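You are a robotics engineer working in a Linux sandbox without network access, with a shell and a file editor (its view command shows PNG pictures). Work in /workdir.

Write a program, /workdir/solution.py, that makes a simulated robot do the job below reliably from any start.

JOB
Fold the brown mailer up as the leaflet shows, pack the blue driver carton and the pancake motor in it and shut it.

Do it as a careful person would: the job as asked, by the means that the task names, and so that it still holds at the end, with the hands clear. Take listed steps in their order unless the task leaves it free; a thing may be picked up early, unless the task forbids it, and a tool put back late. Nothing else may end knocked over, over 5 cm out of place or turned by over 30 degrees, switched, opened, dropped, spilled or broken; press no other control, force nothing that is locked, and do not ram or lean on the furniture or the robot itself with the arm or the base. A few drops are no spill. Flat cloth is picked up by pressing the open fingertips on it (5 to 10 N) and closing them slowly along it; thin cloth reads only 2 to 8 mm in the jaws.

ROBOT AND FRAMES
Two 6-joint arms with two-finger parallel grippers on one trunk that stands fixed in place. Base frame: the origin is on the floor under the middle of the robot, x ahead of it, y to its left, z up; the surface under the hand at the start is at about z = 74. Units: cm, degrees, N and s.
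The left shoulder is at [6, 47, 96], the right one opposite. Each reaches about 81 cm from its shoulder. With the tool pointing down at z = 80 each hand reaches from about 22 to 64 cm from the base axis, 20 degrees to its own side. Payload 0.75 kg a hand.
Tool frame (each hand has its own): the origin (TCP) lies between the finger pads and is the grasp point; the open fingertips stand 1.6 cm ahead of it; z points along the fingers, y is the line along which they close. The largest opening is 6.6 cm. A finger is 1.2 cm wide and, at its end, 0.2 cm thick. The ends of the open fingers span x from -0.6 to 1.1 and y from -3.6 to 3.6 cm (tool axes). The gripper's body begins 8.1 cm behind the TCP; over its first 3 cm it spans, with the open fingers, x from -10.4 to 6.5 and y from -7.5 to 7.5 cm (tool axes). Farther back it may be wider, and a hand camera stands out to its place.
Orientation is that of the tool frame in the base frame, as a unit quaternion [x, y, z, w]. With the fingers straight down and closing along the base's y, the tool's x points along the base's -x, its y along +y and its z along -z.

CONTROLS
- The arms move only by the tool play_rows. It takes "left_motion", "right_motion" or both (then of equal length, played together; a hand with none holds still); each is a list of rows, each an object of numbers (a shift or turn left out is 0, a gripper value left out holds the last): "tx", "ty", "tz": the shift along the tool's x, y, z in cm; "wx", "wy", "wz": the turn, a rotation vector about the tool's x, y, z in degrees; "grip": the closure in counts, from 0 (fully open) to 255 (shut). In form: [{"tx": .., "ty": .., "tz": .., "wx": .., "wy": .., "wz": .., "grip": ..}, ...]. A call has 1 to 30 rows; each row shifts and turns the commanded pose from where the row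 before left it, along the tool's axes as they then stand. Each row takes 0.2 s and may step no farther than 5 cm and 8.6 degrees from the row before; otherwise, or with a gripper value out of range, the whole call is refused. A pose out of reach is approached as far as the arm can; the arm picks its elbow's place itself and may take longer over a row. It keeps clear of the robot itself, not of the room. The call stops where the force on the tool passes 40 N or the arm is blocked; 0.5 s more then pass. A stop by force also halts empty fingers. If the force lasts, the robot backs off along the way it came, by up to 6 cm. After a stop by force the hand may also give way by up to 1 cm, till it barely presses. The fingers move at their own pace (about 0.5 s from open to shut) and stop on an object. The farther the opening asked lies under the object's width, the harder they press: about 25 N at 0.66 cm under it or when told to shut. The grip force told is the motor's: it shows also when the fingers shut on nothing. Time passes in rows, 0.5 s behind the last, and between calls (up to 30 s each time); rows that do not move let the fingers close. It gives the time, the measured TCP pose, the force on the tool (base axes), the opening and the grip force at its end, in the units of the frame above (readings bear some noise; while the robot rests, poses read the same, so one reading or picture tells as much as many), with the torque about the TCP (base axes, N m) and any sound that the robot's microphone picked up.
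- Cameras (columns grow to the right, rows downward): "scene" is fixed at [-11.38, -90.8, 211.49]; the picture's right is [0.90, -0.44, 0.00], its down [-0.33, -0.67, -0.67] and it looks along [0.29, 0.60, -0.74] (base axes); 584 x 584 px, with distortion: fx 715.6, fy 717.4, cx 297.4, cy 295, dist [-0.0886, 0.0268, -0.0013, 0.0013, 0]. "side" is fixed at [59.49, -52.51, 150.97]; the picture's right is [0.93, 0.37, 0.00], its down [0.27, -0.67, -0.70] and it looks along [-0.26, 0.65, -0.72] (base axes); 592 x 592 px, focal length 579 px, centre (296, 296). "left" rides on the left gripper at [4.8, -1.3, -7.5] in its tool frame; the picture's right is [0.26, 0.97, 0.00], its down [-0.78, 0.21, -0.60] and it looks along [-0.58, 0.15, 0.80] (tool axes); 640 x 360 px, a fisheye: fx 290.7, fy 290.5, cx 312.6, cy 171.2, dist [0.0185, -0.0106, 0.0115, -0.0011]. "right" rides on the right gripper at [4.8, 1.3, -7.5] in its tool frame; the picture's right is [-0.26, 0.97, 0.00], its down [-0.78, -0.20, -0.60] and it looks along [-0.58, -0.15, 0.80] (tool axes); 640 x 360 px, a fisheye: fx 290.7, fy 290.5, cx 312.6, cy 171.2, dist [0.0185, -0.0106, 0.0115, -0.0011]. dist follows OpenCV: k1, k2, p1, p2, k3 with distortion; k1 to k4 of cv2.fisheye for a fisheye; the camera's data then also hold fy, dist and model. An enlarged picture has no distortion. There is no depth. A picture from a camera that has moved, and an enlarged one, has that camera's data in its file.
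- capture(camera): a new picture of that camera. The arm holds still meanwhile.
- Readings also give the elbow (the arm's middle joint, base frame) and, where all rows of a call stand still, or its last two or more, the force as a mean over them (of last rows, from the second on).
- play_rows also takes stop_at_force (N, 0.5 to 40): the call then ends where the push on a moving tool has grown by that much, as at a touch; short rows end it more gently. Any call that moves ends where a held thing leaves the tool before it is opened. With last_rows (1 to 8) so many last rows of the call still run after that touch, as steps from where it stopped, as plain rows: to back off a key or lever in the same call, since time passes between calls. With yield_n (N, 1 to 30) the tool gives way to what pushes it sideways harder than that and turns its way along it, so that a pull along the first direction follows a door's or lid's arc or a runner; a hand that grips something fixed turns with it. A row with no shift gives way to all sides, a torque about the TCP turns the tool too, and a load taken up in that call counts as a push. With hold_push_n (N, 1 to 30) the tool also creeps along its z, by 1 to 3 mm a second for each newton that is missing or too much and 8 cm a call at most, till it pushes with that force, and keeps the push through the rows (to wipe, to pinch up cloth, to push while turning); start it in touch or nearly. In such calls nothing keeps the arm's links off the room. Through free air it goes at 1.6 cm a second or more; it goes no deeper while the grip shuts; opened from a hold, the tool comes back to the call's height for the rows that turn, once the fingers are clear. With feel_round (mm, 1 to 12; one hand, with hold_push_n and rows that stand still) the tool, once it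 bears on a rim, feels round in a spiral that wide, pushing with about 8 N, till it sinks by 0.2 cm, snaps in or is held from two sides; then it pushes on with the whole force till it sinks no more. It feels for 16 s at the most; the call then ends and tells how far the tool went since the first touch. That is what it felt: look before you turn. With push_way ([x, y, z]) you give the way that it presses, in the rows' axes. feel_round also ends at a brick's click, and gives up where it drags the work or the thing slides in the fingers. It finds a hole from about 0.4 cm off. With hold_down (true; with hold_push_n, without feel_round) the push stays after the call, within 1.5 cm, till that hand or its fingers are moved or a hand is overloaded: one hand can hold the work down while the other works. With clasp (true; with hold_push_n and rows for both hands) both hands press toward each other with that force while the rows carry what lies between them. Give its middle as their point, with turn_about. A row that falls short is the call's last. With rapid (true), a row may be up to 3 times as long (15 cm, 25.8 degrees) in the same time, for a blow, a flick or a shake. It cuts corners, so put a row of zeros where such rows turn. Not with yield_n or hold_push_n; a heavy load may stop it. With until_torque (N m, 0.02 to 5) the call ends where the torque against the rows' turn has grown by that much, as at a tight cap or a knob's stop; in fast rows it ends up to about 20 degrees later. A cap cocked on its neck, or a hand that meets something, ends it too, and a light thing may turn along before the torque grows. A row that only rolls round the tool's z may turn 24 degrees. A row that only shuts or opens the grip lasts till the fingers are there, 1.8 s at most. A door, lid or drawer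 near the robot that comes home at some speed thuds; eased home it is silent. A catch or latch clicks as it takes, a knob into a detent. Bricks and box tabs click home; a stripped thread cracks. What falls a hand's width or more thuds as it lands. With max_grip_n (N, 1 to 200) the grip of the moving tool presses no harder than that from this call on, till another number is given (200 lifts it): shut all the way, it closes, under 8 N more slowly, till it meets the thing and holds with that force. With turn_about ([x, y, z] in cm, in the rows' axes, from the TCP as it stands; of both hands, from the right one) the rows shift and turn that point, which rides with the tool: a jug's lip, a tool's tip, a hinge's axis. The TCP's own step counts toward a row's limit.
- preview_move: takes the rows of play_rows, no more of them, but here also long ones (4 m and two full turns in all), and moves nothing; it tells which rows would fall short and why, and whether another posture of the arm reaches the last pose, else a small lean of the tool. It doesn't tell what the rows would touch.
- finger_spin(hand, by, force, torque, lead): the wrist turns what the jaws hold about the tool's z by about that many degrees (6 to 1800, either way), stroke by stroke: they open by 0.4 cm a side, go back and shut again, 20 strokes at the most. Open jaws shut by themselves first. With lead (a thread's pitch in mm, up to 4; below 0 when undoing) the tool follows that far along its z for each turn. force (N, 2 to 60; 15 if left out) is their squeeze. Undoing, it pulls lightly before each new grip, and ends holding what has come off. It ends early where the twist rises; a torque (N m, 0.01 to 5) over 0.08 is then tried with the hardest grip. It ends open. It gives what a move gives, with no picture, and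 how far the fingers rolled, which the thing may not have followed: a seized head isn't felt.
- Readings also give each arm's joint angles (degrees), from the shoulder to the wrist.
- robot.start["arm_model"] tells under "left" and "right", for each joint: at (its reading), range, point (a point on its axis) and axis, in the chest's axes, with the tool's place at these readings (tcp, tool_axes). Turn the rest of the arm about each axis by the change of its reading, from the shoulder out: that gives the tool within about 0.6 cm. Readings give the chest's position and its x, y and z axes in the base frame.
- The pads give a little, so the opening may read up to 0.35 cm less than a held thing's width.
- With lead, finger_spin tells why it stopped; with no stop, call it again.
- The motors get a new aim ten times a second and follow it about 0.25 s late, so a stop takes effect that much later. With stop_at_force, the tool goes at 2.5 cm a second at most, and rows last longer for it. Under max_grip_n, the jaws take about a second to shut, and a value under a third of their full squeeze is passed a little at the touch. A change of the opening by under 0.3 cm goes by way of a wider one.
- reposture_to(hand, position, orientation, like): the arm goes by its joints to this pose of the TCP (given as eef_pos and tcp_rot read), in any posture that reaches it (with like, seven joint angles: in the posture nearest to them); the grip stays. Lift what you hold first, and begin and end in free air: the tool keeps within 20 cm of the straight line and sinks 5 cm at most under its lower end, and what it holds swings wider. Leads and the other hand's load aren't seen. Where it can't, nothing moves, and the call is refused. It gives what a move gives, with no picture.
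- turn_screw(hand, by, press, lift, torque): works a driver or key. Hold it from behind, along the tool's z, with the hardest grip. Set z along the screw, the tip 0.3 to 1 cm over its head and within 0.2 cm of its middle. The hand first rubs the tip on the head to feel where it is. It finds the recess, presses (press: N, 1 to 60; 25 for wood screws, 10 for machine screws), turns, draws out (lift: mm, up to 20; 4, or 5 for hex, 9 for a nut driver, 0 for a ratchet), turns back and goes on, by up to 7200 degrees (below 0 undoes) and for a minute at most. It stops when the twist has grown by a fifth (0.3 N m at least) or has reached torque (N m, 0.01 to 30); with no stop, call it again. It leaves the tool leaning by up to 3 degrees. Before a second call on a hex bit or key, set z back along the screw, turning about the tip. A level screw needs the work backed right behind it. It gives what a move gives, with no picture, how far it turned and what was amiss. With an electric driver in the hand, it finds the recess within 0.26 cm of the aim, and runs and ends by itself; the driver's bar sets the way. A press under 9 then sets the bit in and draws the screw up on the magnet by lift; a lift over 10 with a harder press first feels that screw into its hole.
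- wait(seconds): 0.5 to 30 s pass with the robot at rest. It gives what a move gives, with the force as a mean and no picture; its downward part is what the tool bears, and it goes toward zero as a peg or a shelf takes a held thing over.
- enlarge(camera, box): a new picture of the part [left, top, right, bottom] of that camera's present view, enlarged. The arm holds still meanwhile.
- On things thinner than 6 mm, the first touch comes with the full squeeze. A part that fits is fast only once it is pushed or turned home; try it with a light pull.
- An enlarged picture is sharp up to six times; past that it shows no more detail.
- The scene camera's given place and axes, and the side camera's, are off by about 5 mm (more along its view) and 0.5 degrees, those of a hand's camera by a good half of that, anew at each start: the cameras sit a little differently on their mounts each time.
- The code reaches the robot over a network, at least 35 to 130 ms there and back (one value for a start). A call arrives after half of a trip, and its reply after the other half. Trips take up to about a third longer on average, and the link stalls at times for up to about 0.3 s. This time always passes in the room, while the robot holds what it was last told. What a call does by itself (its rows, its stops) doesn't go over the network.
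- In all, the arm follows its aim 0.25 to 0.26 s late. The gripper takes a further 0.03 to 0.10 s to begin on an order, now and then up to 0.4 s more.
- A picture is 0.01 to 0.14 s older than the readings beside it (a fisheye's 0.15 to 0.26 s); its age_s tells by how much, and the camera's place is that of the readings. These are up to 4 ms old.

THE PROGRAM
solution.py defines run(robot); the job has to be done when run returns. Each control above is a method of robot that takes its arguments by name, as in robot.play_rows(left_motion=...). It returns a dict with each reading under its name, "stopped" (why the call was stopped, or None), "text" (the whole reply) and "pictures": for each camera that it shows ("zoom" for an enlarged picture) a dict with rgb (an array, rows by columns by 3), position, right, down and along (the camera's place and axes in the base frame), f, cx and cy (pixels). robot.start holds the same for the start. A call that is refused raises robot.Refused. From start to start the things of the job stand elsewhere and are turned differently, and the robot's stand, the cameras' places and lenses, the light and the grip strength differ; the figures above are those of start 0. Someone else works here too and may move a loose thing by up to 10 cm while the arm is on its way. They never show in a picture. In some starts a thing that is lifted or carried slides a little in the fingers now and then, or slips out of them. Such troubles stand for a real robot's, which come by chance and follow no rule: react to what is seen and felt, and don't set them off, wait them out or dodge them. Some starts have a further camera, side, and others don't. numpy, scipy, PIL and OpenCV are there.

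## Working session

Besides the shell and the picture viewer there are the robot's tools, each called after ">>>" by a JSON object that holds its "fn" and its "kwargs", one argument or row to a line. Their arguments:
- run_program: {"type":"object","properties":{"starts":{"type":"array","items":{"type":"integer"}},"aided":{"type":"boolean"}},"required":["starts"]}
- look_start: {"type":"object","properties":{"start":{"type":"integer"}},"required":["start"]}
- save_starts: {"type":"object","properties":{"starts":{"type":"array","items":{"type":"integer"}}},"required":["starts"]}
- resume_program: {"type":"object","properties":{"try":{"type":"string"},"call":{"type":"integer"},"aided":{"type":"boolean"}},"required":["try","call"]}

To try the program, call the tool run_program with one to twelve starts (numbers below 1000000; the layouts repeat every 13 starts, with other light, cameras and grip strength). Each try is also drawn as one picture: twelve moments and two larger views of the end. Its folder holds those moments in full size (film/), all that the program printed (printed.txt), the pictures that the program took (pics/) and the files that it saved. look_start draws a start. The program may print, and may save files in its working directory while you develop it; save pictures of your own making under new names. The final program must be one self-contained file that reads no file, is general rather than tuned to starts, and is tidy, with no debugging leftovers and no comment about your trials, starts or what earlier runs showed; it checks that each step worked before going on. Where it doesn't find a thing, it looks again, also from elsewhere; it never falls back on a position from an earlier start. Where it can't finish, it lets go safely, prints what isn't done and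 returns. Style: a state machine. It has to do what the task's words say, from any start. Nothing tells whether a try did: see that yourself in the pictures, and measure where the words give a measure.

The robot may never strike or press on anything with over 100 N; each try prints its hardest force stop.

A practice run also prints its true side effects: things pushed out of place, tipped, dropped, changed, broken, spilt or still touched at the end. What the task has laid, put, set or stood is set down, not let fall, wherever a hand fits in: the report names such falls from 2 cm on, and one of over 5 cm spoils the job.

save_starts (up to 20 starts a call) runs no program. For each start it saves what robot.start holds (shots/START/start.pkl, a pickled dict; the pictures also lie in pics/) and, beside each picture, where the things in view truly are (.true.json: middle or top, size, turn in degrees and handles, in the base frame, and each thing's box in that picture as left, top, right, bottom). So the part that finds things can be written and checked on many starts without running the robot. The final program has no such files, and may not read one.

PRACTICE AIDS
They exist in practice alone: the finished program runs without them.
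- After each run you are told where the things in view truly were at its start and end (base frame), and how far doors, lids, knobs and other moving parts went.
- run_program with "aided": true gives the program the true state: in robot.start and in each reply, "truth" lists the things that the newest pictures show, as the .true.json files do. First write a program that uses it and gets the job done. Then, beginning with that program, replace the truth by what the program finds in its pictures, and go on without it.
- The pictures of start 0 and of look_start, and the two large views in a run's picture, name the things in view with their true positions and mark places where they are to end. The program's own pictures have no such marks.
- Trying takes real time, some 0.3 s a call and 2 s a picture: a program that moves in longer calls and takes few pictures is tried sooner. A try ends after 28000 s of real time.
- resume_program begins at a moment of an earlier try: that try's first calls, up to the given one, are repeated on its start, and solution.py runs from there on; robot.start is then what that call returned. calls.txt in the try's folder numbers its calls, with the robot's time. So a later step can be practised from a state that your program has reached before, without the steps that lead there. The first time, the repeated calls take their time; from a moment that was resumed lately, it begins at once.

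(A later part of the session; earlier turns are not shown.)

```bash
cd /workdir && cat src/30_sight.py
```

```text
# ---------------------------------------------------------------- seeing the mailer

def ramp(x, zero, one):
    return np.clip((x - zero) / (one - zero), 0, 1)


def grid(*ranges):
    return np.stack(np.meshgrid(*ranges, indexing="ij"), -1).reshape(-1, len(ranges))


def dot(a, b):
    return (a * b).sum(-1)


def units(v):
    return v / (np.linalg.norm(v, axis=-1, keepdims=True) + 1e-9)


class View:
    """A picture, its camera, and maps that tell card from table and from what is neither, such as the robot."""

    def __init__(self, shot):
        self.shot = shot
        self.told = vec(*shot["position"]), np.column_stack([shot["right"], shot["down"], shot["along"]])
        self.eye, self.axes = self.told
        self.rgb = cv2.GaussianBlur(shot["rgb"].astype(np.float32), (0, 0), 0.8)
        red, blue = self.rgb[..., 0], self.rgb[..., 2]
        warmth = (red - blue) / (red + blue + 20)
        spots = self.project(grid(np.arange(20, 62.0), np.arange(-42, 50.0), [TABLE]))
        level = self.read(blue, spots)
        self.white = max(40, np.percentile(level[level > 0], 90)) if (level > 0).sum() > 20 else 255
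        self.warmth = warmth - (np.median(self.read(warmth, spots)[level >= self.white]) if (level >= self.white).any() else 0)
        self.card = ramp(self.warmth, 0.065, 0.115) * ramp(red / self.white, 0.12, 0.2)
        self.table = (1 - ramp(self.warmth, 0.05, 0.1)) * ramp(blue / self.white, 0.35, 0.5)
        self.tone = blue / self.white

    def project(self, points):
        shot = self.shot
        x, y, z = np.moveaxis((points - self.eye) @ self.axes, -1, 0)
        if shot.get("model") == "fisheye":
            r = np.hypot(x, y) + 1e-9
            angle = np.minimum(np.arctan2(r, z), 1.4)
            scale = angle * np.polyval([*shot["dist"][::-1], 1], angle ** 2) / r
            x, y = x * scale, y * scale
        else:
            x, y = x / np.maximum(z, 0.01), y / np.maximum(z, 0.01)
            if "dist" in shot:
                k1, k2, p1, p2, k3 = shot["dist"]
                r2 = np.minimum(x * x + y * y, 1.5)
                g = np.polyval([k3, k2, k1, 1], r2)
                x, y = x * g + 2 * p1 * x * y + p2 * (r2 + 2 * x * x), y * g + p1 * (r2 + 2 * y * y) + 2 * p2 * x * y
        return np.stack([shot["f"] * x + shot["cx"], shot.get("fy", shot["f"]) * y + shot["cy"]], -1)

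    @staticmethod
    def read(image, pixels):
        """The image's values at these pixels; 0 outside it."""
        flat = np.clip(pixels, -9, 9999).astype(np.float32).reshape(-1, 2)
        rows = np.resize(flat, (len(flat) // 1000 + 1, 1000, 2))
        return cv2.remap(image, rows, None, cv2.INTER_LINEAR).ravel()[:len(flat)].reshape(pixels.shape[:-1])


class Cut:
    """The flat blank as a raster of panel numbers, with points along its edges and over its faces."""

    def __init__(self):
        self.raster = np.full((500, 500), -1, np.int16)
        for k, panel in enumerate(PANELS.values()):
            cv2.fillPoly(self.raster, [np.round((panel.outline[:, ::-1] * 10 + (249.5, 149.5)) * 16).astype(np.int32)], k, shift=4)
        names = list(PANELS)
        self.parent = np.array([names.index(panel.parent or "floor") for panel in PANELS.values()])
        self.moves = np.eye(len(names), dtype=bool)
        for k in range(1, len(names)):
            self.moves[:, k] |= self.moves[:, self.parent[k]]
        rows = []
        for k, panel in enumerate(PANELS.values()):
            corners = np.c_[panel.outline, np.zeros(len(panel.outline))]
            sense = np.sign(np.cross(corners, np.roll(corners, -1, 0))[:, 2].sum())
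            for a, b in zip(corners, np.roll(corners, -1, 0)):
                count = int(np.linalg.norm(b - a) / 0.9)
                for share in (np.arange(count) + 0.5) / max(1, count):
                    point, out = a + share * (b - a), sense * np.cross(unit(b - a), UP)
                    beside = self.panel_at(point + 0.14 * out)
                    crease = k > 0 and beside == self.parent[k] and abs(out @ panel.axis) < 0.1
                    if crease or beside < 0 or self.parent[beside] != k:
                        rows.append((k, crease, *point, *out))
        rows = np.array(rows, float)
        self.owner, self.crease, self.point, self.out = rows[:, 0].astype(int), rows[:, 1] > 0, rows[:, 2:5], rows[:, 5:8]
        face = grid(np.arange(-11.6, 29, 1.3), np.arange(-22.1, 23, 1.3), [0])
        self.face = face[np.all([self.panel_at(face + (du, dv, 0)) >= 0 for du, dv in grid((-0.4, 0.4), (-0.4, 0.4))], 0)]
        self.face_owner = self.panel_at(self.face)

    def panel_at(self, points):
        return self.raster[np.clip(points[..., 0] * 10 + 150, 0, 499).astype(int), np.clip(points[..., 1] * 10 + 250, 0, 499).astype(int)]


CUT = Cut()
Edges = namedtuple("Edges", "owner point along across free dark")


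class Shape:
    """The mailer in one state, ready to be compared with pictures."""

    def __init__(self, box):
        self.R, self.t = map(np.array, zip(*box.frames().values()))
        R, k = self.R[CUT.owner], CUT.owner
        self.point = np.einsum("nij,nj->ni", R, CUT.point) + self.t[k]
        self.out, self.normal, self.parent_normal = np.einsum("nij,nj->ni", R, CUT.out), R[:, :, 2], self.R[CUT.parent[k], :, 2]
        self.along = np.cross(self.normal, self.out)
        self.keep = ~CUT.crease | (dot(self.normal, self.parent_normal) < cos(30))
        self.face = np.einsum("nij,nj->ni", self.R[CUT.face_owner], CUT.face) + self.t[CUT.face_owner]

    def hits(self, eye, points):
        """For each panel and each line of sight, how many cm before the point it goes through the panel; NaN if it doesn't."""
        start, rays = np.einsum("kji,kj->ki", self.R, eye - self.t)[:, None], (points - eye) @ self.R
        share = -start[..., 2] / (rays[..., 2] + 1e-9)
        hit = (CUT.panel_at(start + share[..., None] * rays) == np.arange(len(self.R))[:, None]) & (share > 0)
        return np.where(hit, (1 - share) * np.linalg.norm(points - eye, axis=1), np.nan)

    def edges(self, eye):
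        """The edges that an eye sees. free: against the table. dark: the cut face shows."""
        k, crease = CUT.owner[self.keep], CUT.crease[self.keep]
        point, along, out, normal, other = (a[self.keep] for a in (self.point, self.along, self.out, self.normal, self.parent_normal))
        ray = units(point - eye)
        across = units(np.cross(ray, along))
        across *= np.sign(dot(across, out) + 1e-9)[:, None]
        beyond, here = np.split(self.hits(eye, np.vstack([point + 0.3 * across, point])), 2, axis=1)
        rows = np.arange(len(k))
        here[k, rows] = beyond[k, rows] = np.nan
        fold = crease & ~np.isnan(beyond[CUT.parent[k], rows])
        here[CUT.parent[k[crease]], rows[crease]] = beyond[CUT.parent[k[crease]], rows[crease]] = np.nan
        seen = ~((beyond > 0.1) | (here > 0.1)).any(0) & (np.abs(dot(ray, along)) < 0.95)
        corner = -np.sign(dot(normal, ray))[:, None] * (normal + other) / np.maximum(0.6, 1 + dot(normal, other))[:, None]
        swell = np.where(fold, dot(corner, across), np.where(crease, 1, np.abs(dot(normal, across))))
        free, dark = ~fold & np.isnan(beyond).all(0), ~crease & (dot(out, ray) < -0.35)
        return Edges(*(a[seen] for a in (k, point + CARD / 2 * swell[:, None] * across, along, across, free, dark)))


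def match(view, edges, reach):
    """How far off each edge the picture shows one (cm), how clearly (0 to 1), whether it could show, and the cm per pixel."""
    at, across, along = (view.project(edges.point + 0.1 * way) for way in (0, edges.across, edges.along))
    across, along = 10 * (across - at), 10 * (along - at)
    pixel = 1 / np.maximum(1, np.linalg.norm(across, axis=1))
    step = np.maximum(0.7 * np.median(pixel), reach / 14) if len(pixel) else 1
    count, probe = int(reach / step) + 1, int(np.ceil(0.5 / step))
    offsets = step * np.arange(-count - probe, count + probe + 1)
    line = at[:, None] + offsets[:, None] * across[:, None]
    tone = sum(view.read(view.tone, line + share * along[:, None]) for share in (-0.22, 0, 0.22)) / 3
    card, table = view.read(view.card, line), view.read(view.table, line)

    def shifted(values, by):
        return values[:, probe + by:len(offsets) - probe + by]

    rise = shifted(tone, 1) - shifted(tone, -1)
    within = np.maximum(shifted(card, -probe), shifted(card, -(probe + 1) // 2))
    contrast = np.where((edges.free | edges.dark)[:, None], rise, np.abs(rise)) / (shifted(tone, 1) + shifted(tone, -1) + 0.2)
    valid = within * np.where(edges.free[:, None], np.maximum(shifted(table, probe), 0.4 * shifted(card, probe)), shifted(card, probe))
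    offsets = offsets[probe:-probe]
    clear = np.maximum(0, contrast) * valid
    clear *= np.pad((clear[:, 1:-1] >= clear[:, :-2]) & (clear[:, 1:-1] >= clear[:, 2:]), ((0, 0), (1, 1)))
    clear = np.tanh(clear / 0.07) * np.exp(-(offsets / reach) ** 2)
    best, rows = np.clip(clear.argmax(1), 1, len(offsets) - 2), np.arange(len(at))
    a, b, c = (np.abs(rise[rows, best + i]) for i in (-1, 0, 1))
    offset = offsets[best] + step * np.clip((a - c) / np.minimum(2 * (a - 2 * b + c), -1e-6), -1, 1)
    known = np.minimum(*(np.minimum(1, card + table)[:, count + probe + i] for i in (-probe, probe)))
    return offset, clear[rows, best], known, pixel


def moved_by(hinges):
    """Which panels these creases move."""
    return CUT.moves[[1 + HINGES.index(name) for name in hinges]].any(0)


def agreement(views, box, unsure=(), reach=0.45):
    """How many edge points the pictures bear out, how many they could, and how many points of card lie on bare table."""
    shape, sure, total = Shape(box), ~moved_by(unsure), np.zeros(3)
    for view in views:
        edges = shape.edges(view.eye)
        _, clear, known, _ = match(view, edges, reach)
        weight = np.where(edges.free, 1.5, 1) * sure[edges.owner]
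        total += clear @ weight, np.maximum(clear, known) @ weight, view.read(view.table, view.project(shape.face[sure[CUT.face_owner]])).sum()
    return total


def merit(views, box, unsure=()):
    return agreement(views, box, unsure) @ (1.2, -0.4, -1)


def locate(views, box, span, swivel, unsure=()):
    """Slide and turn the mailer over the table till its outline fits, from coarse to fine."""
    box, sure = box.copy(), ~moved_by(unsure)
    while span > 0.5:
        count = int(np.clip(span / 1.5, 4, 8))
        step = span / count
        trials = grid(*[np.linspace(-span, span, 2 * count + 1)] * 2, np.linspace(-swivel, swivel, 2 * int(np.ceil(swivel / step / 3)) + 1))
        turns, centre, shape = Rotation.from_euler("z", trials[:, 2], degrees=True).as_matrix(), box.point(0, 0, 0), Shape(box)
        votes = -0.05 * np.abs(trials / (step, step, 3 * step)).sum(1)
        for view in views:
            edges = shape.edges(view.eye)
            point, across = (a[edges.free & sure[edges.owner]][::1 + (step > 1)] for a in (edges.point, edges.across))
            sides = np.vstack([point - max(step, 0.4) * across, point + max(step, 0.4) * across]) - centre
            pixels = view.project(sides @ turns.transpose(0, 2, 1) + (centre + trials * (1, 1, 0))[:, None])
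            inside, outside = np.split(view.read(view.card - view.table, pixels), 2, axis=1)
            votes += (inside - outside).sum(1)
        box.place += trials[votes.argmax()]
        span, swivel = 1.5 * step, min(swivel, 6 * step)
    return box


def scan(views, box, name, limits, unsure=()):
    """The angle of one crease that fits best."""
    panel = PANELS[name]
    lever = np.linalg.norm(np.cross(panel.axis, CUT.point[moved_by([name])[CUT.owner]] - panel.pivot), axis=1).max()
    angles = np.r_[box.angles[name], np.arange(*limits, np.degrees(0.5 / max(lever, 5)))]
    return max(angles, key=lambda a: merit(views, box.copy(**{name: a}), unsure) - abs(a - box.angles[name]) / 12)


def track(views, box, loose, span=2.5, swivel=7):
    """The mailer's state in these pictures. loose: the creases that may have moved far, with their limits."""
    names = [name for name in HINGES if name in loose]
    guess = locate(views, box, span, swivel, names)
    box = max(box, guess, key=lambda state: merit(views, state, names)).copy()
    for i, name in enumerate(names):
        box.angles[name] = scan(views, box, name, loose[name], [later for later in names[i + 1:] if moved_by([name])[1 + HINGES.index(later)]])
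    box = refine(views, box, {name: 3 if name in loose else 1 for name in HINGES})
    for name in names:
        box.angles[name] = scan(views, box, name, np.clip(box.angles[name] + vec(-12, 12), *loose[name]))
    return refine(views, box, {name: 3 if name in loose else 0.5 for name in HINGES})


def settle(equations, doubt, reaches):
    """Robust least squares on edge offsets. equations(x, reach) gives slopes, offsets, their spreads and weights."""
    x = np.zeros(len(doubt))
    for reach in reaches:
        slopes, offset, spread, clear = equations(x, reach)
        spread, step = np.hypot(spread, reach / 6), np.zeros(len(x))
        for _ in range(4):
            weight = clear * (clear > 0.25) / spread ** 2 / (1 + ((offset - slopes @ step) / spread) ** 2 / 2)
            information = slopes.T @ (slopes * weight[:, None]) + np.diag(doubt ** -2.0)
            step = np.linalg.solve(information, slopes.T @ (weight * offset) - x / doubt ** 2)
        x = x + step
    return x, np.linalg.inv(information)


def refine(views, box, doubt):
    """Fit the mailer's place and creases to the edges. doubt: degrees for each crease."""
    def state(x):
        return Mailer(*box.place + x[:3], {name: box.angles[name] + d for name, d in zip(HINGES, x[3:])})

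    def equations(x, reach):
        shape, parts = Shape(state(x)), []
        axes = np.array([R @ panel.axis for R, panel in zip(shape.R, PANELS.values())])
        pivots = np.array([R @ panel.pivot for R, panel in zip(shape.R, PANELS.values())]) + shape.t
        axes[0] = UP
        for i, view in enumerate(views):
            edges = shape.edges(view.eye)
            offset, clear, _, pixel = match(view, edges, reach)
            turning = np.radians(dot(np.cross(axes[:, None], edges.point - pivots[:, None]), edges.across)) * CUT.moves[:, edges.owner]
            slip = np.zeros((len(offset), 2 * len(views)))
            slip[:, 2 * i:2 * i + 2] = edges.across @ view.axes[:, :2]
            parts.append((np.c_[edges.across[:, :2], turning.T, slip], offset - slip @ x[3 + len(HINGES):],
                          np.hypot(0.04, 0.5 * pixel) * np.where(edges.free, 1, 2), clear))
        return map(np.concatenate, zip(*parts))

    x, _ = settle(equations, np.r_[0.5, 0.5, 2, [doubt[name] for name in HINGES], np.full(2 * len(views), 0.015)], (0.8, 0.6, 0.45, 0.35))
    return state(x)


def aim(view, box, doubt=vec(1.5, 1.5, 1.5, 4, 4, 4)):
    """Correct a camera's pose by the flat blank, which lies at box. Gives the covariance of that pose."""
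    seen = locate([view], box, 7, 9)
    Q = rz(box.place[2] - seen.place[2])
    to_blank = view.eye - box.point(0, 0, 0)
    moved = box.point(0, 0, 0) + Q @ (view.eye - seen.point(0, 0, 0))
    swing = np.degrees(np.cross(unit(moved - box.point(0, 0, 0)), unit(to_blank)))
    eye, axes, shape = view.eye, turn(swing) @ Q @ view.axes, Shape(box)

    def equations(x, reach):
        view.eye, view.axes = eye + x[:3], turn(x[3:]) @ axes
        edges = shape.edges(view.eye)
        offset, clear, _, pixel = match(view, edges, reach)
        slopes = -np.c_[edges.across, np.radians(np.cross(edges.point - view.eye, edges.across))]
        return slopes, offset, np.hypot(0.03, 0.5 * pixel), clear * edges.free

    x, covariance = settle(equations, doubt, (2, 1.5, 1, 0.7, 0.5, 0.35, 0.35))
    view.eye, view.axes = eye + x[:3], turn(x[3:]) @ axes
    return covariance


# ---------------------------------------------------------------- seeing the things to pack

Thing = namedtuple("Thing", "name hand length width")
MOTOR, CARTON = Thing("pancake motor", "right", 4.8, 4.8), Thing("driver carton", "left", 7.2, 4.6)
THICK = 1.8


def find(view, thing):
    """The thing's place and turn if the picture shows all of it lying flat, else None."""
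    red, green = view.rgb[..., 0], view.rgb[..., 1]
    if thing is CARTON:
        mark = body = ramp(-view.warmth, 0.2, 0.3)
    else:
        mark = ramp((red - green) / (red + green + 20), 0.12, 0.18)
        body = np.maximum(mark, (1 - view.card) * ramp(view.tone, 0.36, 0.26))
    step, corner = 0.125, vec(18, -48)
    pixels = view.project(grid(np.arange(corner[0], 64, step), np.arange(corner[1], 66, step), [TABLE + THICK / 2]).reshape(368, -1, 3))
    body, mark = (view.read(body, pixels) > 0.5).astype(np.uint8), view.read(mark, pixels)
    body = cv2.morphologyEx(body, cv2.MORPH_CLOSE, cv2.getStructuringElement(cv2.MORPH_ELLIPSE, (9, 9)))
    for hole in cv2.findContours(body, cv2.RETR_LIST, cv2.CHAIN_APPROX_SIMPLE)[0]:
        if cv2.contourArea(hole) * step ** 2 < 20:
            cv2.drawContours(body, [hole], -1, 1, -1)
    body = cv2.morphologyEx(body, cv2.MORPH_OPEN, cv2.getStructuringElement(cv2.MORPH_ELLIPSE, (7, 7) if thing is MOTOR else (3, 3)))
    found = []
    for contour in cv2.findContours(body, cv2.RETR_LIST, cv2.CHAIN_APPROX_SIMPLE)[0]:
        rectangle = cv2.minAreaRect(contour)
        column, row = rectangle[0]
        at = corner + step * vec(row, column)
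        smear = THICK * np.linalg.norm(at - view.eye[:2]) / (view.eye[2] - TABLE)
        excess = step * np.sort(rectangle[1]) - (thing.width, thing.length)
        colour = mark[max(0, int(row) - 14):int(row) + 15, max(0, int(column) - 14):int(column) + 15].mean()
        if -0.5 < excess.min() and excess.max() < 0.6 + smear and colour > 0.01 and body[int(row), int(column)] \
                and cv2.contourArea(contour) * step ** 2 > 0.65 * thing.width * thing.length:
            corners = cv2.boxPoints(rectangle)
            dy, dx = max(corners[1] - corners[0], corners[2] - corners[1], key=np.linalg.norm)
            found.append((colour, *at, 0 if thing is MOTOR else wrap(2 * np.degrees(np.arctan2(dy, dx))) / 2))
    return vec(*max(found)[1:]) if found else None
```

```bash
cd /workdir && cat src/35_eyes.py
```

```text
# ---------------------------------------------------------------- hands and eyes
# Poses are written for the left hand in the mailer's axes and mirrored for the right one.

WIDE = 6.6
TIP = vec(0.4, 0, FINGER_END)
EYE, SIGHT = vec(4.8, -1.3, -7.5), unit((-0.36, 0.09, 0.93))
WORK_PLACE = vec(34.8, 8, 24)
SQUARE_PLACE = vec(35, 0, 0)
WALLS = ("front", "back")
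SIDE = {"outer": (0, 100), "top": (0, 100), "inner": (0, 135)}


def tilt(out=0, back=0, spin=0):
    """Fingers down, the hand spun about them and then leaning to its own side and toward the robot."""
    return turn((-out, -back, 0)) @ rz(spin) @ DOWN


def pad(gap):
    """The end of one finger's pad; the sign of gap picks the finger."""
    return TIP + vec(0, gap / 2, 0)


def closure(gap):
    return 255 * (1 - gap / WIDE)


def other(hand):
    return HANDS[hand == "left"]


Sighting = namedtuple("Sighting", "hand q mount view")


def camera_pose(sighting, cal):
    """Where a hand's camera really was."""
    p, R = true_pose(sighting.hand, sighting.q, cal)
    return p + R @ (sighting.mount[0] + cal[6:9]), R @ turn(cal[9:12]) @ sighting.mount[1]


def fit_arms(sightings, blank, cal):
    """Both arms' calibrations and the blank's place from pictures of the flat blank, and how far each picture disagrees."""
    doubt = np.r_[np.tile(np.repeat((3, 3, 0.3, 0.3, 0.1, 0.3, 0.4), 3), 2), 3, 3, 3]
    play = np.diag(np.repeat((0.025, 0.05), 3) ** 2)
    whiten = [np.linalg.cholesky(np.linalg.inv(2 * aim(s.view, blank) + play)).T for s in sightings]
    centre, x = blank.point(0, 0, 0), np.r_[cal["left"], cal["right"], 0, 0, 0]

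    def miss(s, x):
        (eye, axes), Q = camera_pose(s, x[:21]), rz(x[23])
        return np.r_[eye - centre - vec(*x[21:23], 0) - Q @ (s.view.eye - centre), turn_of(axes @ (Q @ s.view.axes).T)]

    for softness in (60, 30, 15, 8, 5, 4):
        information, pull, misses = np.diag(doubt ** -2.0), -x / doubt ** 2, []
        for s, W in zip(sightings, whiten):
            own = np.r_[21 * HANDS.index(s.hand) + np.arange(21), 42:45]
            now = W @ miss(s, x[own])
            slopes = np.array([W @ miss(s, x[own] + step) - now for step in 0.01 * np.eye(24)]).T / 0.01
            weight = 1 / (1 + now @ now / softness ** 2)
            information[np.ix_(own, own)] += weight * slopes.T @ slopes
            pull[own] -= weight * slopes.T @ now
            misses.append(np.linalg.norm(now))
        x = x + np.linalg.solve(information, pull)
    return dict(left=x[:21], right=x[21:42]), Mailer(*blank.place + x[42:]), np.array(misses)


class Eyes(Rig):
    """The robot with what it knows of the mailer."""

    def __init__(self, robot):
        super().__init__(robot)
        self.box = Mailer(35, 8, 0)
        self.scene = None
        self.scene_fix = np.zeros(3), np.eye(3)
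        self.holder = None

    def way(self, hand, point, attitude, tip=TIP, grip=None, push=(0, 0, 0), off=0):
        """The pose that puts the tool's point tip there, or off cm short of it."""
        M = np.diag([1, SIGN[hand], 1])
        R = self.box.axes @ M @ attitude @ M
        return Way(self.box.point(*M @ point) - R @ M @ tip - off * R[:, 2], R, grip, self.box.axes @ M @ push)

    def where(self, hand, tip=TIP):
        """Where the tool's point tip is, in the terms of way."""
        M = np.diag([1, SIGN[hand], 1])
        p, R = self.arms[hand].pose
        return M @ self.box.axes.T @ (p + R @ M @ tip - self.box.point(0, 0, 0))

    def go(self, hand, path, speed=3.0, **options):
        self.move({hand: path}, speed, **options)

    def travel(self, paths, **options):
        """A long move through the air."""
        self.move(paths, 4, free=True, swing=True, **options)

    def sighting(self, hand):
        view, arm = View(self.call("capture", camera=hand)["pictures"][hand]), self.arms[hand]
        p, R = arm.tcp
        sighting = Sighting(hand, arm.q, (R.T @ (view.eye - p), R.T @ view.axes), view)
        view.eye, view.axes = camera_pose(sighting, arm.cal)
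        return sighting

    def overview(self, centre, size):
        """The scene camera's enlarged picture of what lies within size of centre."""
        height, width = self.scene.rgb.shape[:2]
        half = min(size * self.scene.shot["f"] / np.linalg.norm(centre - self.scene.eye), width / 2 - 1, height / 2 - 1)
        x, y = np.clip(self.scene.project(centre), half, (width - 1 - half, height - 1 - half))
        view = View(self.call("enlarge", camera="scene", box=[int(x - half), int(y - half), int(x + half), int(y + half)])["pictures"]["zoom"])
        view.eye, view.axes = view.eye + self.scene_fix[0], self.scene_fix[1] @ view.axes
        return view

    def facing(self, hand, target, distance, attitude):
        """The pose in which the hand's camera has the target in free view."""
        return self.way(hand, target, attitude, EYE + distance * SIGHT, OPEN)

    def learn_arms(self):
        """Find the blank, and learn from pictures of it where the hands and the cameras really are."""
        self.box, self.scene = Mailer(34, 6, 0), View(self.call("capture", camera="scene")["pictures"]["scene"])
        sightings = []
        for u, v, distance, *lean in ((0, 2, 42, 10, 10, -90), (0, 11, 26, 56, -10, -75), (0, 15, 25, 52, 5, 0), (0, 19, 25, 22, 8, 85),
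                                      (10, 14, 27, 10, 26, 20), (5, 13, 27, 25, -20, -30), (8, 9, 24, 25, 15, -60), (4, 4, 36, 10, 8, -90)):
            self.travel({hand: self.facing(hand, vec(u, v, 0), distance, tilt(*lean)) for hand in HANDS}, rest=1)
            sightings += [self.sighting(hand) for hand in HANDS]
        overview = self.overview(self.box.point(6, 2, 0), 36)
        blank = locate([overview] + [s.view for s in sightings[:2] + sightings[-2:]], self.box, 18, 60)
        cal = {hand: arm.cal for hand, arm in self.arms.items()}
        for part in (sightings[:2] + sightings[-4:], sightings):
            for s in part:
                s.view.eye, s.view.axes = camera_pose(s, cal[s.hand])
            cal, blank, misses = fit_arms(part, blank, cal)
        print("cal", blank.place, misses, "\n", cal["left"], "\n", cal["right"])  #D
        if max(np.sum(misses[0::2] > 5), np.sum(misses[1::2] > 5)) > 2 or not self.fits([s.view for s in sightings[-2:]], blank):
            raise Trouble("the pictures of the blank don't agree")
        for hand, arm in self.arms.items():
            arm.cal = cal[hand]
        self.box = blank
        aim(overview, blank, np.repeat((0.6, 0.7), 3))
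        self.scene_fix = overview.eye - overview.told[0], overview.axes @ overview.told[1].T

    @staticmethod
    def fits(views, box):
        borne_out, possible, astray = agreement(views, box)
        return borne_out > max(40, 0.55 * possible) and astray < 0.12 * possible

    def lookout(self, hand, shift=0):
        target = vec(2, 4, 8) if self.box.angles["back"] > 50 else vec(5, 5, 0)
        return self.facing(hand, target, 38 + shift / 3, tilt(8 + shift, 12 - shift, -90))

    def look(self, loose=None):
        """Raise the free hands and see where the mailer is now. loose: the creases that may have moved, with their limits."""
        loose = loose or {}
        for shift in (0, 14):
            self.travel({hand: self.lookout(hand, shift) for hand in HANDS if hand != self.holder}, rest=1)
            views = [self.overview(self.box.point(4, 0, 6), 27 + shift)] + [self.sighting(hand).view for hand in HANDS]
            box = self.track(views, self.box, loose)  #D
            #R box = track(views, self.box, loose)
            if not self.fits(views, box):
                print("poor fit", agreement(views, box))  #D
                box = max(box, track(views, self.box, {**self.unlocked(), **loose}, 12, 35), key=lambda state: merit(views, state))
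            if self.fits(views, box):
                self.box = box
                return
        raise Trouble("the mailer isn't seen clearly")

    def unlocked(self):
        """The creases that can still move by themselves or by a knock, with their limits."""
        angles = self.box.angles
        loose = {"front": (0, 110), "back": (0, 110), "lid": (-10, 95), "tuck": (-20, 115), "left wing": (-20, 130), "right wing": (-20, 130)}
        for side in HANDS:
            if angles[side + " outer"] > 80:
                loose.update(front=(70, 95), back=(70, 95))
            else:
                loose.update({f"{side} {name}": limits for name, limits in SIDE.items()})
                loose.update({f"{side} {wall} ear": (-45, 135) for wall in WALLS})
        return loose

    def downward(self, hand, at, distance):
        """Look at a place on the table from above."""
        R, M = DOWN @ ry(6), np.diag([1, SIGN[hand], 1])
        self.travel({hand: Way(vec(*at[:2], TABLE + 1) - R @ M @ (EYE + distance * SIGHT), R, OPEN)}, rest=1)
        return self.sighting(hand).view

    def search(self, thing):
        """Look over the table till the thing is seen."""
        side = SIGN[thing.hand]
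        place = find(self.overview(vec(38, 5 + 28 * side, TABLE), 32), thing)
        for at in ((38, 5 + 31 * side), (48, 5 + 36 * side), (32, 5 + 22 * side), (46, 5 + 10 * side), (32, 5 + 42 * side)):
            if place is None:
                place = find(self.downward(thing.hand, at, 44), thing)
        if place is None:
            place = find(self.overview(vec(38, 5, TABLE), 60), thing)
        if place is None:
            raise Trouble(f"the {thing.name} isn't to be seen")
        return place
```

```bash
cd /workdir && cat src/40_job.py
```

```text
# ---------------------------------------------------------------- the handwork

INSIDE = tilt(20, 8, 90)
CARRY = tilt(0, 8, 180)


class Hands(Eyes):
    """Each method makes one fold or move and leaves the hands free of it; the state machine looks and judges."""

    def press(self, hand, point, attitude, force, tip=TIP):
        """Set the tip down from just above the point and bear on it. Gives the height at which it stands."""
        self.go(hand, self.way(hand, point + 0.7 * UP, attitude, tip), 2, free=True)
        self.go(hand, [self.way(hand, point, attitude, tip), self.way(hand, point, attitude, tip, push=-force * UP)], 0.4, rest=1)
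        self.show(f'pressed {self.where(hand, tip)}', (hand,))  #D
        return self.where(hand, tip)[2]

    def lift(self, hands, by):
        goals = {hand: self.arms[hand].goal for hand in hands}
        self.move({hand: [Way(goal.p + 0.3 * UP, goal.R), Way(goal.p + by * UP, goal.R)] for hand, goal in goals.items()}, 1.5, free=True)
        self.holder = None if self.holder in hands else self.holder

    def hold(self, hand, spot, attitude, brace=0, above=9):
        """Pin the card to the table with shut fingertips, braced by brace newtons along u."""
        self.travel({hand: self.way(hand, vec(*spot, above), attitude, grip=SHUT)})
        self.press(hand, vec(*spot, CARD), attitude, 15)
        if brace:
            self.go(hand, self.way(hand, (*spot, CARD), attitude, push=(brace, 0, -15)))
        self.holder = hand

    def enter(self, hand):
        """Pin the floor between the standing walls."""
        self.travel({hand: self.way(hand, (-1.2, 24, 13), INSIDE, grip=SHUT)})
        self.hold(hand, (-1.2, 3.3), INSIDE, above=11)

    def leave(self):
        hand, self.holder = self.holder, None
        u, v, _ = self.where(hand)
        self.go(hand, [self.way(hand, point, INSIDE) for point in ((u, v, 0.8), (u, v, 10), (-1.2, 24, 13))], free=True)

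    def back_off(self):
        """Draw both hands out along their fingers and raise them over the lid."""
        paths = {}
        for hand, arm in self.arms.items():
            p, R = arm.pose
            out = p - 9 * R[:, 2] * (p[2] < TABLE + 26)
            paths[hand] = [Way(p - 0.5 * R[:, 2], R), Way(out, R), Way(vec(*out[:2], max(out[2], TABLE + 27)), R)]
        self.holder = None
        self.move(paths, 1.5, free=True, max_grip_n=200)

    def drag(self, place):
        """Slide the blank by fingertips pressed on both side flaps."""
        def both(up=0, grip=None):
            return {hand: self.way(hand, (1.5, 19.5, CARD + up), tilt(12, -3), grip=grip) for hand in HANDS}

        self.travel(both(10, SHUT))
        self.move(both(0.7), 2, free=True)
        self.move(both(), 0.4, rest=4, hold_push_n=6)
        start, steps = self.box.place, []
        for share in (0.25, 0.5, 0.75, 1):
            self.box.place = start + share * (place - start)
            steps.append(both())
        self.move({hand: [step[hand] for step in steps] for hand in HANDS}, 0.35, rest=2, hold_push_n=6)
        self.lift(HANDS, 6)

    def hook(self, hand, pivot, axis, edge, heading, follow):
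        """Start a flat flap by friction: a fingertip slides along the table into its edge, pushes on it and goes up.

        Gives the poses along the flap's arc, in which the hand turns with it for follow degrees.
        """
        pivot, outward, edge = vec(*pivot, 0), vec(cos(heading), sin(heading), 0), vec(*edge, 0)
        attitude, finger = turn(8 * np.cross(UP, outward)) @ tilt(spin=heading - 78), pad(WIDE) - (0.5, 0, 0)
        start = edge + 0.8 * outward

        def raised(angle, out=0, push=8):
            Q = turn(axis * angle)
            return self.way(hand, pivot + Q @ (edge + out * outward - pivot), turn(axis * min(angle, follow)) @ attitude, finger,
                            push=Q @ (min(1, angle / 15) * UP / 5 - outward) * push)

        self.travel({hand: self.way(hand, start + 5 * UP, attitude, finger, OPEN)})
        edge[2] = self.press(hand, start, attitude, 2, finger)
        self.go(hand, [self.way(hand, edge, attitude, finger, push=-down * UP - inward * outward)
                       for down, inward in ((1, 2), (3, 8), (0, 8))], 0.12, rest=1)
        self.show(f'at edge {self.where(hand, finger)}', (hand,))  #D
        self.go(hand, raised(np.degrees(2 / np.linalg.norm(np.cross(axis, edge - pivot)))), 0.15)
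        self.show(f'started {self.where(hand, finger)}', (hand,))  #D
        return raised

    def crease_back(self):
        """Bend the back wall a little, by the lid's wing, so that the lid stays off the table."""
        self.hold("right", (0, -0.5), tilt(25, 14), brace=3)
        top = 42
        raised = self.hook("left", (5.9, 0), PANELS["back"].axis, (22.65, 9.9), 19.5, top)
        self.go("left", [raised(a) for a in np.linspace(11, top, 7)], 0.8, rest=10)
        self.show('top', ("left",))  #D
        self.go("left", [raised(0.8 * top, 0, 4), raised(0.55 * top, 0, 2), raised(0.45 * top, 1, 0), raised(top, 2, 0)], 1.5, free=True)
        self.lift(["right"], 8)
        self.box.angles["back"] = 15

    def raise_front(self):
        """Pressing the raised lid down rocks the blank's front off the table; a finger goes under and brings the wall round."""
        hand, finger = "right", pad(-WIDE)

        def arc(angle, r, along=0):
            attitude = tilt(np.interp(angle, (70, 150), (6, 28)), np.interp(angle, (0, 40, 100, 150), (20, 22, 10, 2)), -90)
            return self.way(hand, vec(-5.9 - r * cos(angle), 7, r * sin(angle)), attitude, finger, OPEN, along * vec(sin(angle), 0, cos(angle)))

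        bend, front = self.box.angles["back"], self.box.angles["front"]
        spot, attitude = vec(3, -3, CARD), tilt(40, -14)
        if front < 20:
            self.travel({hand: arc(15, 9), "left": self.way("left", (14, 2, 3 + 9 * sin(bend)), tilt(15, 5), grip=SHUT)})
            self.go("left", self.way("left", (14, 2, 1 + 8 * sin(bend)), tilt(15, 5)), free=True)
            self.go("left", [self.way("left", (14, 2, CARD), tilt(15, 5), push=-f * UP) for f in (0, 6)], 0.6)
            reach = 6.2 - 8.4 * sin(min(bend, 13) - 2.3)
            self.go(hand, [arc(3, 7.2), arc(3, reach)], 1, rest=1)
            self.show(f'under {self.where(hand, finger)}')  #D
            self.lift(["left"], 6)
            self.go("left", self.way("left", spot + 5 * UP, attitude))
            start = [arc(8, min(reach, 5.3), 3), arc(22, 5.1, 4), arc(40, 5.1, 4)]
        else:
            self.travel({hand: arc(front - 15, 10), "left": self.way("left", spot + 9 * UP, attitude, grip=SHUT)})
            start = [arc(front - 15, 5.2), arc(front, 5.2, 3)]
        self.go("left", self.way("left", spot + 1.5 * UP, attitude), free=True)
        self.go("left", [self.way("left", spot, attitude, push=-8 * UP), self.way("left", spot, attitude, push=(-2, 0, -15))], 0.4)
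        self.go(hand, start, 0.5)
        self.go(hand, [arc(a, 5.2, np.interp(a, (130, 150), (4.5, 10))) for a in np.linspace(max(55, front + 10), 153, 10)], 1)
        self.call("wait", seconds=5)
        self.show(f'bent {self.where(hand, finger)}')  #D
        self.go(hand, [arc(a, 5.2) for a in (140, 125, 110, 95, 80, 72)] + [arc(76, 11)], 1.2, free=True)
        self.lift(["left"], 8)
        self.box.angles.update({"front": 83, "left front ear": -25, "right front ear": -25})

    def pin_flap(self):
        self.hold("right", (0, 15), tilt(45))

    def raise_back(self):
        """Carry the lid over in the open left hand, which straddles the tuck's edge."""
        hand, finger, r = "left", pad(WIDE), 19.5

        def arc(angle, v=6.5, along=0):
            lean = [np.interp(angle, (0, 100, 150), ends) for ends in ((60, 60, 46), (0, 0, -28), (0, -80, -90))]
            return self.way(hand, vec(5.9 + r * cos(angle), v, r * sin(angle)), tilt(*lean), finger, OPEN, along * vec(-sin(angle), 0, cos(angle)))

        bend = self.box.angles["back"]
        low = np.clip(bend - 8, 1, 60)
        self.travel({hand: arc(low + 15, 15)})
        if bend < 25:
            self.hold("right", (-1, 0), tilt(30, 8))
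        self.go(hand, [arc(low, 11), arc(low)], 1.5, free=True)
        if bend < 25:
            self.go(hand, [arc(a, along=1.3) for a in np.linspace(low + 10, 66, 6)], 2, rest=10)
            self.go(hand, [arc(a) for a in (55, 45, 35, 27)], 2, free=True)
            self.lift(["right"], 2)
            self.go("right", self.way("right", (0, 15, 2), tilt(45)), free=True)
            self.press("right", vec(0, 15, CARD), tilt(45), 15)
            self.holder = "right"
        else:
            self.pin_flap()
        self.go(hand, [arc(a, along=min(1.3, (a - 30) / 30)) for a in np.linspace(max(35, low + 8), 100, 7)], 2)
        self.go(hand, [arc(a, along=1.4) for a in np.linspace(110, 146, 5)], 2)
        self.call("wait", seconds=5)
        self.show('over')  #D
        self.go(hand, [arc(a) for a in np.linspace(135, 72, 7)] + [arc(72, 19)], 3, free=True)
        self.box.angles.update(back=76, lid=4)

    def overbend_back(self):
        """Press the back wall far over from behind, so that it springs back no farther than upright."""
        hand = "left"

        def arc(angle, force=0, r=5.4, v=2):
            lean = [np.interp(angle, (75, 100, 150), ends) for ends in ((25, 25, 10), (-56, -42, -20))]
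            point = self.box.spot("back", 5.9 + r, v, -CARD / 2, back=angle)
            slope = np.interp(angle, (80, 135), (35, 80))
            return self.way(hand, point, tilt(*lean, -30), grip=SHUT, push=-force * vec(cos(slope), 0, sin(slope)))

        bend = self.box.angles["back"]
        if not self.holder:
            self.pin_flap()
        self.travel({hand: [self.way(hand, (6, 24, 20), tilt(25, -20, -40), grip=SHUT), arc(bend - 18, 0, 15, 20)]})
        self.go(hand, [arc(bend - 18, 0, 15), arc(bend - 16)], 3, free=True)
        self.go(hand, [arc(a, f) for a, f in ((85, 1), (100, 3), (115, 4), (130, 6))], 0.6)
        self.go(hand, [arc(a, f) for a, f in ((140, 10), (152, 14))], 0.4)
        self.call("wait", seconds=5)
        self.show(f'over {self.where(hand)}')  #D
        self.go(hand, [arc(a, f) for a, f in ((140, 3), (125, 1), (110, 0), (95, 0), (72, 0))], 0.8)
        self.go(hand, [arc(65, 0, 15), arc(65, 0, 15, 20)], 3, free=True)
        self.travel({hand: self.way(hand, (6, 24, 20), tilt(25, -20, -40))})
        self.lift(["right"], 6)
        self.box.angles.update({"back": 84, "left back ear": -12, "right back ear": -12})

    def fold_ear(self, hand, wall):
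        """Sweep an ear round with shut fingers, well past the square, so that it stays about square."""
        ear, m = f"left {wall} ear", 1 if wall == "back" else -1

        def arc(angle, along=0, reach=13.8, aside=0):
            point, ahead = (self.box.spot(ear, m * 9.6, reach, z, **{ear: angle}) for z in (-CARD, 1 - CARD))
            attitude = tilt(63, np.interp(angle, (0, 150), (-5, 15)), -72) if m > 0 else tilt(63, -12, -85)
            return self.way(hand, point + aside * vec(0, 1, 0.25), attitude, grip=SHUT, push=along * (ahead - point))

        start = self.box.angles[f"{hand} {wall} ear"] - 22
        self.travel({hand: arc(start, aside=8)})
        self.go(hand, arc(start), 2, free=True)
        self.go(hand, [arc(a, 1.7) for a in np.linspace(start + 25, 152, 9)], 1)
        self.call("wait", seconds=4)
        self.show('bent')  #D
        self.go(hand, [arc(130), arc(105), arc(80), arc(72, aside=1), arc(72, aside=10)], 2, free=True)
        self.box.angles[f"{hand} {wall} ear"] = 86

    def crease_side(self, hand):
        """Bend the inner wall up a little, so that a finger can get under the side flap."""
        raised = self.hook(hand, (0, 16.48), vec(1, 0, 0), (0.4, 23.0), 90, 0)
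        self.go(hand, [raised(a, 0, 12) for a in (24, 34, 44, 54)], 0.2, rest=8)
        self.go(hand, [raised(42, 0, 10), raised(30, 0, 5), raised(28, 1, 0), raised(35, 6, 0)], 0.6, free=True)
        self.box.angles[hand + " inner"] = 24

    def square(self, hand, wall):
        """Nudge a wall upright again from outside, the back one by the lid's wing: folding its ears has opened it."""
        m, r, v, attitude, over = (1, 13.3, 12, tilt(70, -15), 96) if wall == "back" else (-1, 4.5, 8.4, tilt(50), 90)

        def arc(angle, v=v):
            return self.way(hand, (m * (6.5 + r * cos(angle)), v, r * sin(angle)), attitude, grip=SHUT)

        start, station = min(65, self.box.angles[wall] - 18), self.way(hand, (m * 9, 21, 9), attitude, grip=SHUT)
        self.travel({hand: station})
        self.go(hand, [arc(start, v + 5), arc(start)], 3, free=True)
        self.go(hand, [arc(start + 15), arc(over)], r / 8, rest=2)
        self.go(hand, [arc(80), arc(65)], r / 10)
        self.go(hand, [arc(60, v + 5), station], 3, free=True)
        self.box.angles[wall] = 87

    def claw(self, hand, v, z, out=62, gap=3.2, down=0, inward=0):
        """The hand that works on a side wall from outside; v and z place its outer finger."""
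        return self.way(hand, (0.6, v, z), tilt(out, 6), pad(-gap), closure(gap), vec(0, -inward, -down))

    def roll_side(self, hand):
        """One hand raises the side flap and backs it, the other rolls the inner wall down till its tabs click."""
        roller = other(hand)

        def outside(*pose, **push):
            return self.claw(hand, *pose, **push)

        def inside(v, z, outward=0, down=0):
            return self.way(roller, (-0.9, -v, z), tilt(29, 9, 90), TIP + (0.5, 0, 0), push=(0, -outward, -down))

        self.travel({hand: outside(26, 10, 50, 0)})
        self.go(hand, [outside(24, 1.6, 50, 0), outside(21.5, 1.2, 50, 0)], 2, free=True)
        self.go(hand, [outside(18.7, 1.4, 50, 0), outside(17.4, 3.6, 55, 0), outside(15.9, 5.9, 58, 0), outside(13.3, 7.9), outside(10, 9),
                       outside(7.6, 8.6), outside(8.2, 7.3, down=5)], 0.8)
        self.peek('up')  #D
        self.holder = None
        self.go(roller, [self.way(roller, (-1.2, 3.3, z), INSIDE) for z in (0.6, 4)] + [inside(0, 10), inside(6.2, 9.8)], 2, free=True)
        self.move({hand: [outside(8.2, 7.3, down=5), outside(8.2, 7, down=8), outside(8.3, 6.9, down=8, inward=2),
                          outside(8.3, 6.9, down=8, inward=5), outside(8.3, 6.9, down=5, inward=8)],
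                   roller: [inside(6.2, 6.5, 0, 3), inside(6.3, 4.8, 1, 3), inside(7.2, 3.1, 2, 3), inside(8.3, 2.1, 5, 3), inside(9, 1.5, 8, 3)]},
                  0.4, rest=3)
        self.move({hand: outside(8.3, 6.9, down=3, inward=5), roller: inside(9, 0.75, 6, 15)}, 0.3, rest=3)
        self.peek('rolled')  #D
        self.go(hand, [outside(8.6, 7.8), outside(11, 9), outside(11, 9, gap=0)], 1.5)
        self.seat_side(hand)
        self.go(roller, [inside(8.4, 1), inside(6.5, 2), inside(3, 11), self.way(roller, (-1.2, 24, 13), INSIDE)], 2, free=True)
        self.box.angles.update({hand + " outer": 90, hand + " top": 93, hand + " inner": 86, hand + " front ear": 90, hand + " back ear": 90})

    def seat_side(self, hand):
        """Press on the wall's top, which drives the tabs into the floor."""
        self.go(hand, self.claw(hand, 8.6, 8, 58, 0), 1.5, free=True)
        self.go(hand, [self.claw(hand, 8.6, 6.8, 58, 0, down) for down in (10, 26)], 0.4, rest=10)
        self.show('seated')  #D
        self.go(hand, [self.claw(hand, v, z, 58, 0) for v, z in ((8.6, 7.2), (10, 9), (22, 11))], 2, free=True)

    def pick(self, thing, place):
        """Take a close look at the thing, grip it across its width and raise it a little."""
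        hand = thing.hand
        for _ in range(4):
            seen = find(self.downward(hand, place, 25), thing)
            print("hover", thing.name, place, seen)  #D
            if seen is not None and np.linalg.norm(seen[:2] - place[:2]) < 3.5:
                break
            place = self.search(thing) if seen is None else seen
        else:
            raise Trouble(f"the {thing.name} isn't seen from close by")
        R = rz(seen[2] + 180) @ CARRY

        def over(z, grip=None):
            return Way(vec(*seen[:2], TABLE + z) - R @ TIP, R, grip)

        self.travel({hand: over(4, OPEN)})
        self.go(hand, over(0.4), 1.2, rest=1)
        if self.arms[hand].pose[0][2] > over(1.1).p[2]:
            raise Trouble(f"a finger came down on the {thing.name}")
        self.go(hand, over(0.4, SHUT), rest=4, max_grip_n=20)
        self.check_grip(thing, False)
        self.go(hand, over(2.4), 1, free=True, carrying=True)
        self.check_grip(thing)

    def check_grip(self, thing, lifted=True):
        arm = self.arms[thing.hand]
        print("gap", arm.gap)  #D
        if not -0.6 < arm.gap - thing.width < 0.3:
            if arm.gap > 1 and lifted:
                self.go(thing.hand, Way(vec(*arm.goal.p[:2], TABLE + 2.1), arm.goal.R), 1)
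            self.go(thing.hand, arm.goal._replace(grip=OPEN), rest=2)
            raise Trouble(f"the {thing.name} isn't held well")

    def put_aside(self, thing, at):
        hand, R = thing.hand, rz(180) @ CARRY
        self.go(hand, [Way(vec(*at, TABLE + z) - R @ TIP, R) for z in (2.4, 0.4)], 2, carrying=True)
        self.go(hand, self.arms[hand].goal._replace(grip=OPEN), rest=2)
        self.go(hand, Way(self.arms[hand].goal.p + 10 * UP, R), free=True, max_grip_n=200)

    def put_in(self, thing):
        """Set the thing down in this hand's half of the mailer."""
        hand = thing.hand

        def at(v, z, grip=None):
            return self.way(hand, (-0.4, v, z), CARRY, grip=grip)

        self.travel({hand: at(24, 3)}, carrying=True)
        self.check_grip(thing)
        self.go(hand, [at(17, 9), at(3.2, 9)], 3, free=True, carrying=True)
        self.go(hand, at(3.2, CARD + 0.45), 1.5, carrying=True)
        self.show(f'down {self.arms[hand].gap}', (hand,))  #D
        self.go(hand, at(3.2, CARD + 0.45, closure(thing.width + 0.8)), rest=3)
        self.go(hand, [at(3.2, 3), at(3.2, 9.5), at(24, 12)], 3, free=True, max_grip_n=200)

    def on_lid(self, v, ahead, r=8.0):
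        """The point r up the lid and ahead of its middle plane."""
        return self.box.spot("lid", 12.23 + r, v, ahead)

    def straddle(self, hand, first, second, attitude):
        """The pose with one pad's end at the first point and the other plumb with the second, leaning like attitude."""
        z, span = attitude[:, 2], second - first
        span[2] = -span[:2] @ z[:2] / z[2]
        y = unit(span) * np.sign(span @ attitude[:, 1])
        gap = min(WIDE, np.linalg.norm(span))
        return self.way(hand, first + unit(span) * gap / 2, np.column_stack([np.cross(y, z), y, z]), grip=closure(gap))

    def turn_wings(self):
        """Both hands at once: one finger backs the lid from the front while the other brings the wing round."""
        def turning(hand, angle, up=0):
            v, ahead, back = (np.interp(angle, (0, 60, 108), ends) for ends in ((7.0, 6.4, 5.2), (0.7, 0.8, 0.7), (25, 33, 33)))
            second = self.box.spot("left wing", 20.23, 12.7, np.interp(angle, (0, 80), (-1.3, -0.6)), left_wing=angle)
            pose = self.straddle(hand, self.on_lid(v, ahead + max(0, -angle / 25)), second, tilt(10, back, 20))
            return pose._replace(p=pose.p + up * UP)

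        def both(*steps):
            return {hand: [turning(hand, *step) for step in steps] for hand in HANDS}

        self.travel({hand: self.way(hand, (-1, 22, 26), tilt(0, 20, -15), grip=OPEN) for hand in HANDS})
        self.move(both((-18, 11), (-18,)), 2, free=True)
        self.move(both((0,), (20,), (40,), (60,), (80,), (95,), (108,)), 0.6)
        self.call("wait", seconds=3)
        self.peek('turned')  #D
        self.move(both((90,), (70,), (50,), (35,), (35, 11)), 1.5, free=True)
        self.box.angles.update({hand + " wing": 56 for hand in HANDS})

    def pinch_wings(self):
        """Squeeze each wing far over against the lid, so that it springs back no farther than square."""
        def pinching(hand, angle, out=0):
            second = self.box.spot("left wing", 19.5, 12.7, np.interp(angle, (90, 150), (-0.6, -0.15)), left_wing=angle) + out * vec(0, 1, 0.6)
            first = vec(self.on_lid(0, np.interp(angle, (90, 120), (-0.8, -0.15)), 7.3)[0], *second[1:])
            return self.straddle(hand, first, second, tilt(45, 0, 90))

        def both(*steps):
            return {hand: [pinching(hand, *step) for step in steps] for hand in HANDS}

        start = min(58, *(self.box.angles[hand + " wing"] - 12 for hand in HANDS))
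        self.travel(both((start, 12)))
        self.move(both((start,)), 2, free=True)
        self.move(both((70,), (90,), (110,), (130,), (145,), (160,)), 0.6)
        self.call("wait", seconds=5)
        self.peek('pinched')  #D
        self.move(both((140,), (120,), (100,), (85,), (80, 14)), 1.5, free=True)
        self.box.angles.update({hand + " wing": 92 for hand in HANDS})

    def behind(self, hand, off=0, v=5.5, force=0):
        """Shut fingertips behind the back wall, so that the mailer can't slide away."""
        return self.way(hand, self.box.spot("back", 11, v, -0.5 - off), tilt(48, -32), grip=SHUT, push=(-force, 0, 0))

    def lid_hands(self):
        """The hand that works on the lid, and the one that backs the mailer."""
        hand = HANDS[int(self.box.place[1] < 0)]
        return hand, other(hand)

    def crease_tuck(self):
        """Pinch the tuck from above and turn it about its crease."""
        hand, stop = self.lid_hands()
        upright, start = self.box.angles["back"] + self.box.angles["lid"] - 90, self.box.angles["tuck"]

        def turned(angle, gap=0, push=0, off=0):
            point = self.box.spot("tuck", 23.65 + 1.2, -3.5, tuck=angle)
            return self.way(hand, point, ry(-angle - upright) @ tilt(22, 0, -90), grip=closure(gap), push=(push, 0, -push / 2), off=off)

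        self.travel({stop: self.behind(stop, 2, 22)})
        self.travel({hand: turned(start, 4, off=8)})
        self.move({hand: turned(start, 4), stop: [self.behind(stop, 1.5), self.behind(stop)]}, 2, free=True)
        self.go(hand, turned(start), rest=3)
        self.move({hand: [turned(a, push=3) for a in np.linspace(start + 15, 98, 6)], stop: self.behind(stop, force=2)}, 1)
        self.call("wait", seconds=4)
        self.peek('turned')  #D
        self.move({hand: [turned(75, push=2), turned(52)], stop: self.behind(stop)}, 1.5)
        self.go(hand, [turned(52, 3), turned(50, 3, off=1), turned(50, 3, off=8)], 1.5, free=True)
        self.go(stop, [self.behind(stop, 2), self.behind(stop, 2, 22)], free=True)
        self.box.angles["tuck"] = 51

    def tuck_in(self):
        """Straddle the tuck's crease, squeeze the tuck in and carry the lid over till the tuck is behind the front wall."""
        (hand, stop), v = self.lid_hands(), -3.5

        def corner(lid, tuck, down=0, inward=0, up=0):
            attitude = tilt(np.interp(lid, (10, 50), (26, 18)), np.interp(lid, (5, 60), (0, 25)), -90)
            front = self.box.spot("tuck", 23.65 + np.interp(tuck, (70, 105), (4.3, 3.6)), v, -0.25, lid=lid, tuck=tuck)
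            crease, below = (self.box.spot("lid", 23.65, v, z, lid=lid) for z in (-0.15, 0.85))
            across, below = attitude[:, 1], below - crease
            gap = (crease - front) @ below / (across @ below) + np.interp(tuck, (80, 100, 113), (0.8, 0, -0.4))
            return self.way(hand, front + across * gap / 2 + up * UP, attitude, grip=closure(min(WIDE, gap)), push=(inward, 0, -down))

        def on_top(lid, down):
            point = self.box.spot("lid", 19.7, v, -0.15, lid=lid)
            return self.way(hand, point, tilt(18, np.interp(lid, (66, 90), (25, 12)), -90), pad(WIDE), OPEN, -down * UP)

        lid, tuck = self.box.angles["lid"], self.box.angles["tuck"]
        self.travel({stop: self.behind(stop, 2, 22)})
        self.travel({hand: corner(lid, tuck, up=5)})
        self.move({hand: corner(lid, tuck, up=1), stop: [self.behind(stop, 1.5), self.behind(stop)]}, 2, free=True)
        self.move({hand: [corner(max(lid + ahead, least), *step) for ahead, least, *step in
                          ((4, 0, 70, 3, 1), (8, 0, 88, 4, 1), (8, 28, 98, 3, 1), (8, 40, 104, 3, 2))], stop: self.behind(stop, 0, 4.5, 1.5)}, 0.5)
        self.peek('40')  #D
        self.box.angles["back"] = 90
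        self.move({hand: [corner(*step) for step in ((48, 110, 3, 2), (54, 113, 2, 3), (62, 113, 3, 2), (70, 113, 4, 2))],
                   stop: self.behind(stop, 0, 4.5, 2.3)}, 0.5, rest=1)
        self.peek('70')  #D
        self.move({hand: [on_top(71, 4), on_top(74, 4)], stop: self.behind(stop, 1.5)}, 0.2)
        self.go(hand, on_top(81, 6), 0.4, rest=2)
        self.show('80')  #D
        self.go(stop, self.behind(stop, 2, 22), free=True)
        self.lift([hand], 10)
        self.box.angles.update(lid=80, tuck=95)

    def press_lid(self):
        hand = self.lid_hands()[0]

        def on_top(lid, force=0, up=0):
            return self.way(hand, self.box.spot("lid", 21.8, 0, -0.15, lid=lid) + up * UP, tilt(18, 10, -90), grip=SHUT, push=-force * UP)

        lid = self.box.angles["lid"]
        self.travel({hand: on_top(lid, up=5)})
        self.go(hand, on_top(lid, up=1), 2, free=True)
        self.go(hand, [on_top(lid, 3), on_top(87, 8), on_top(91, 13)], 0.4, rest=10)
        self.show('lid')  #D
        self.lift([hand], 10)
        self.box.angles.update(lid=90, tuck=89)
```

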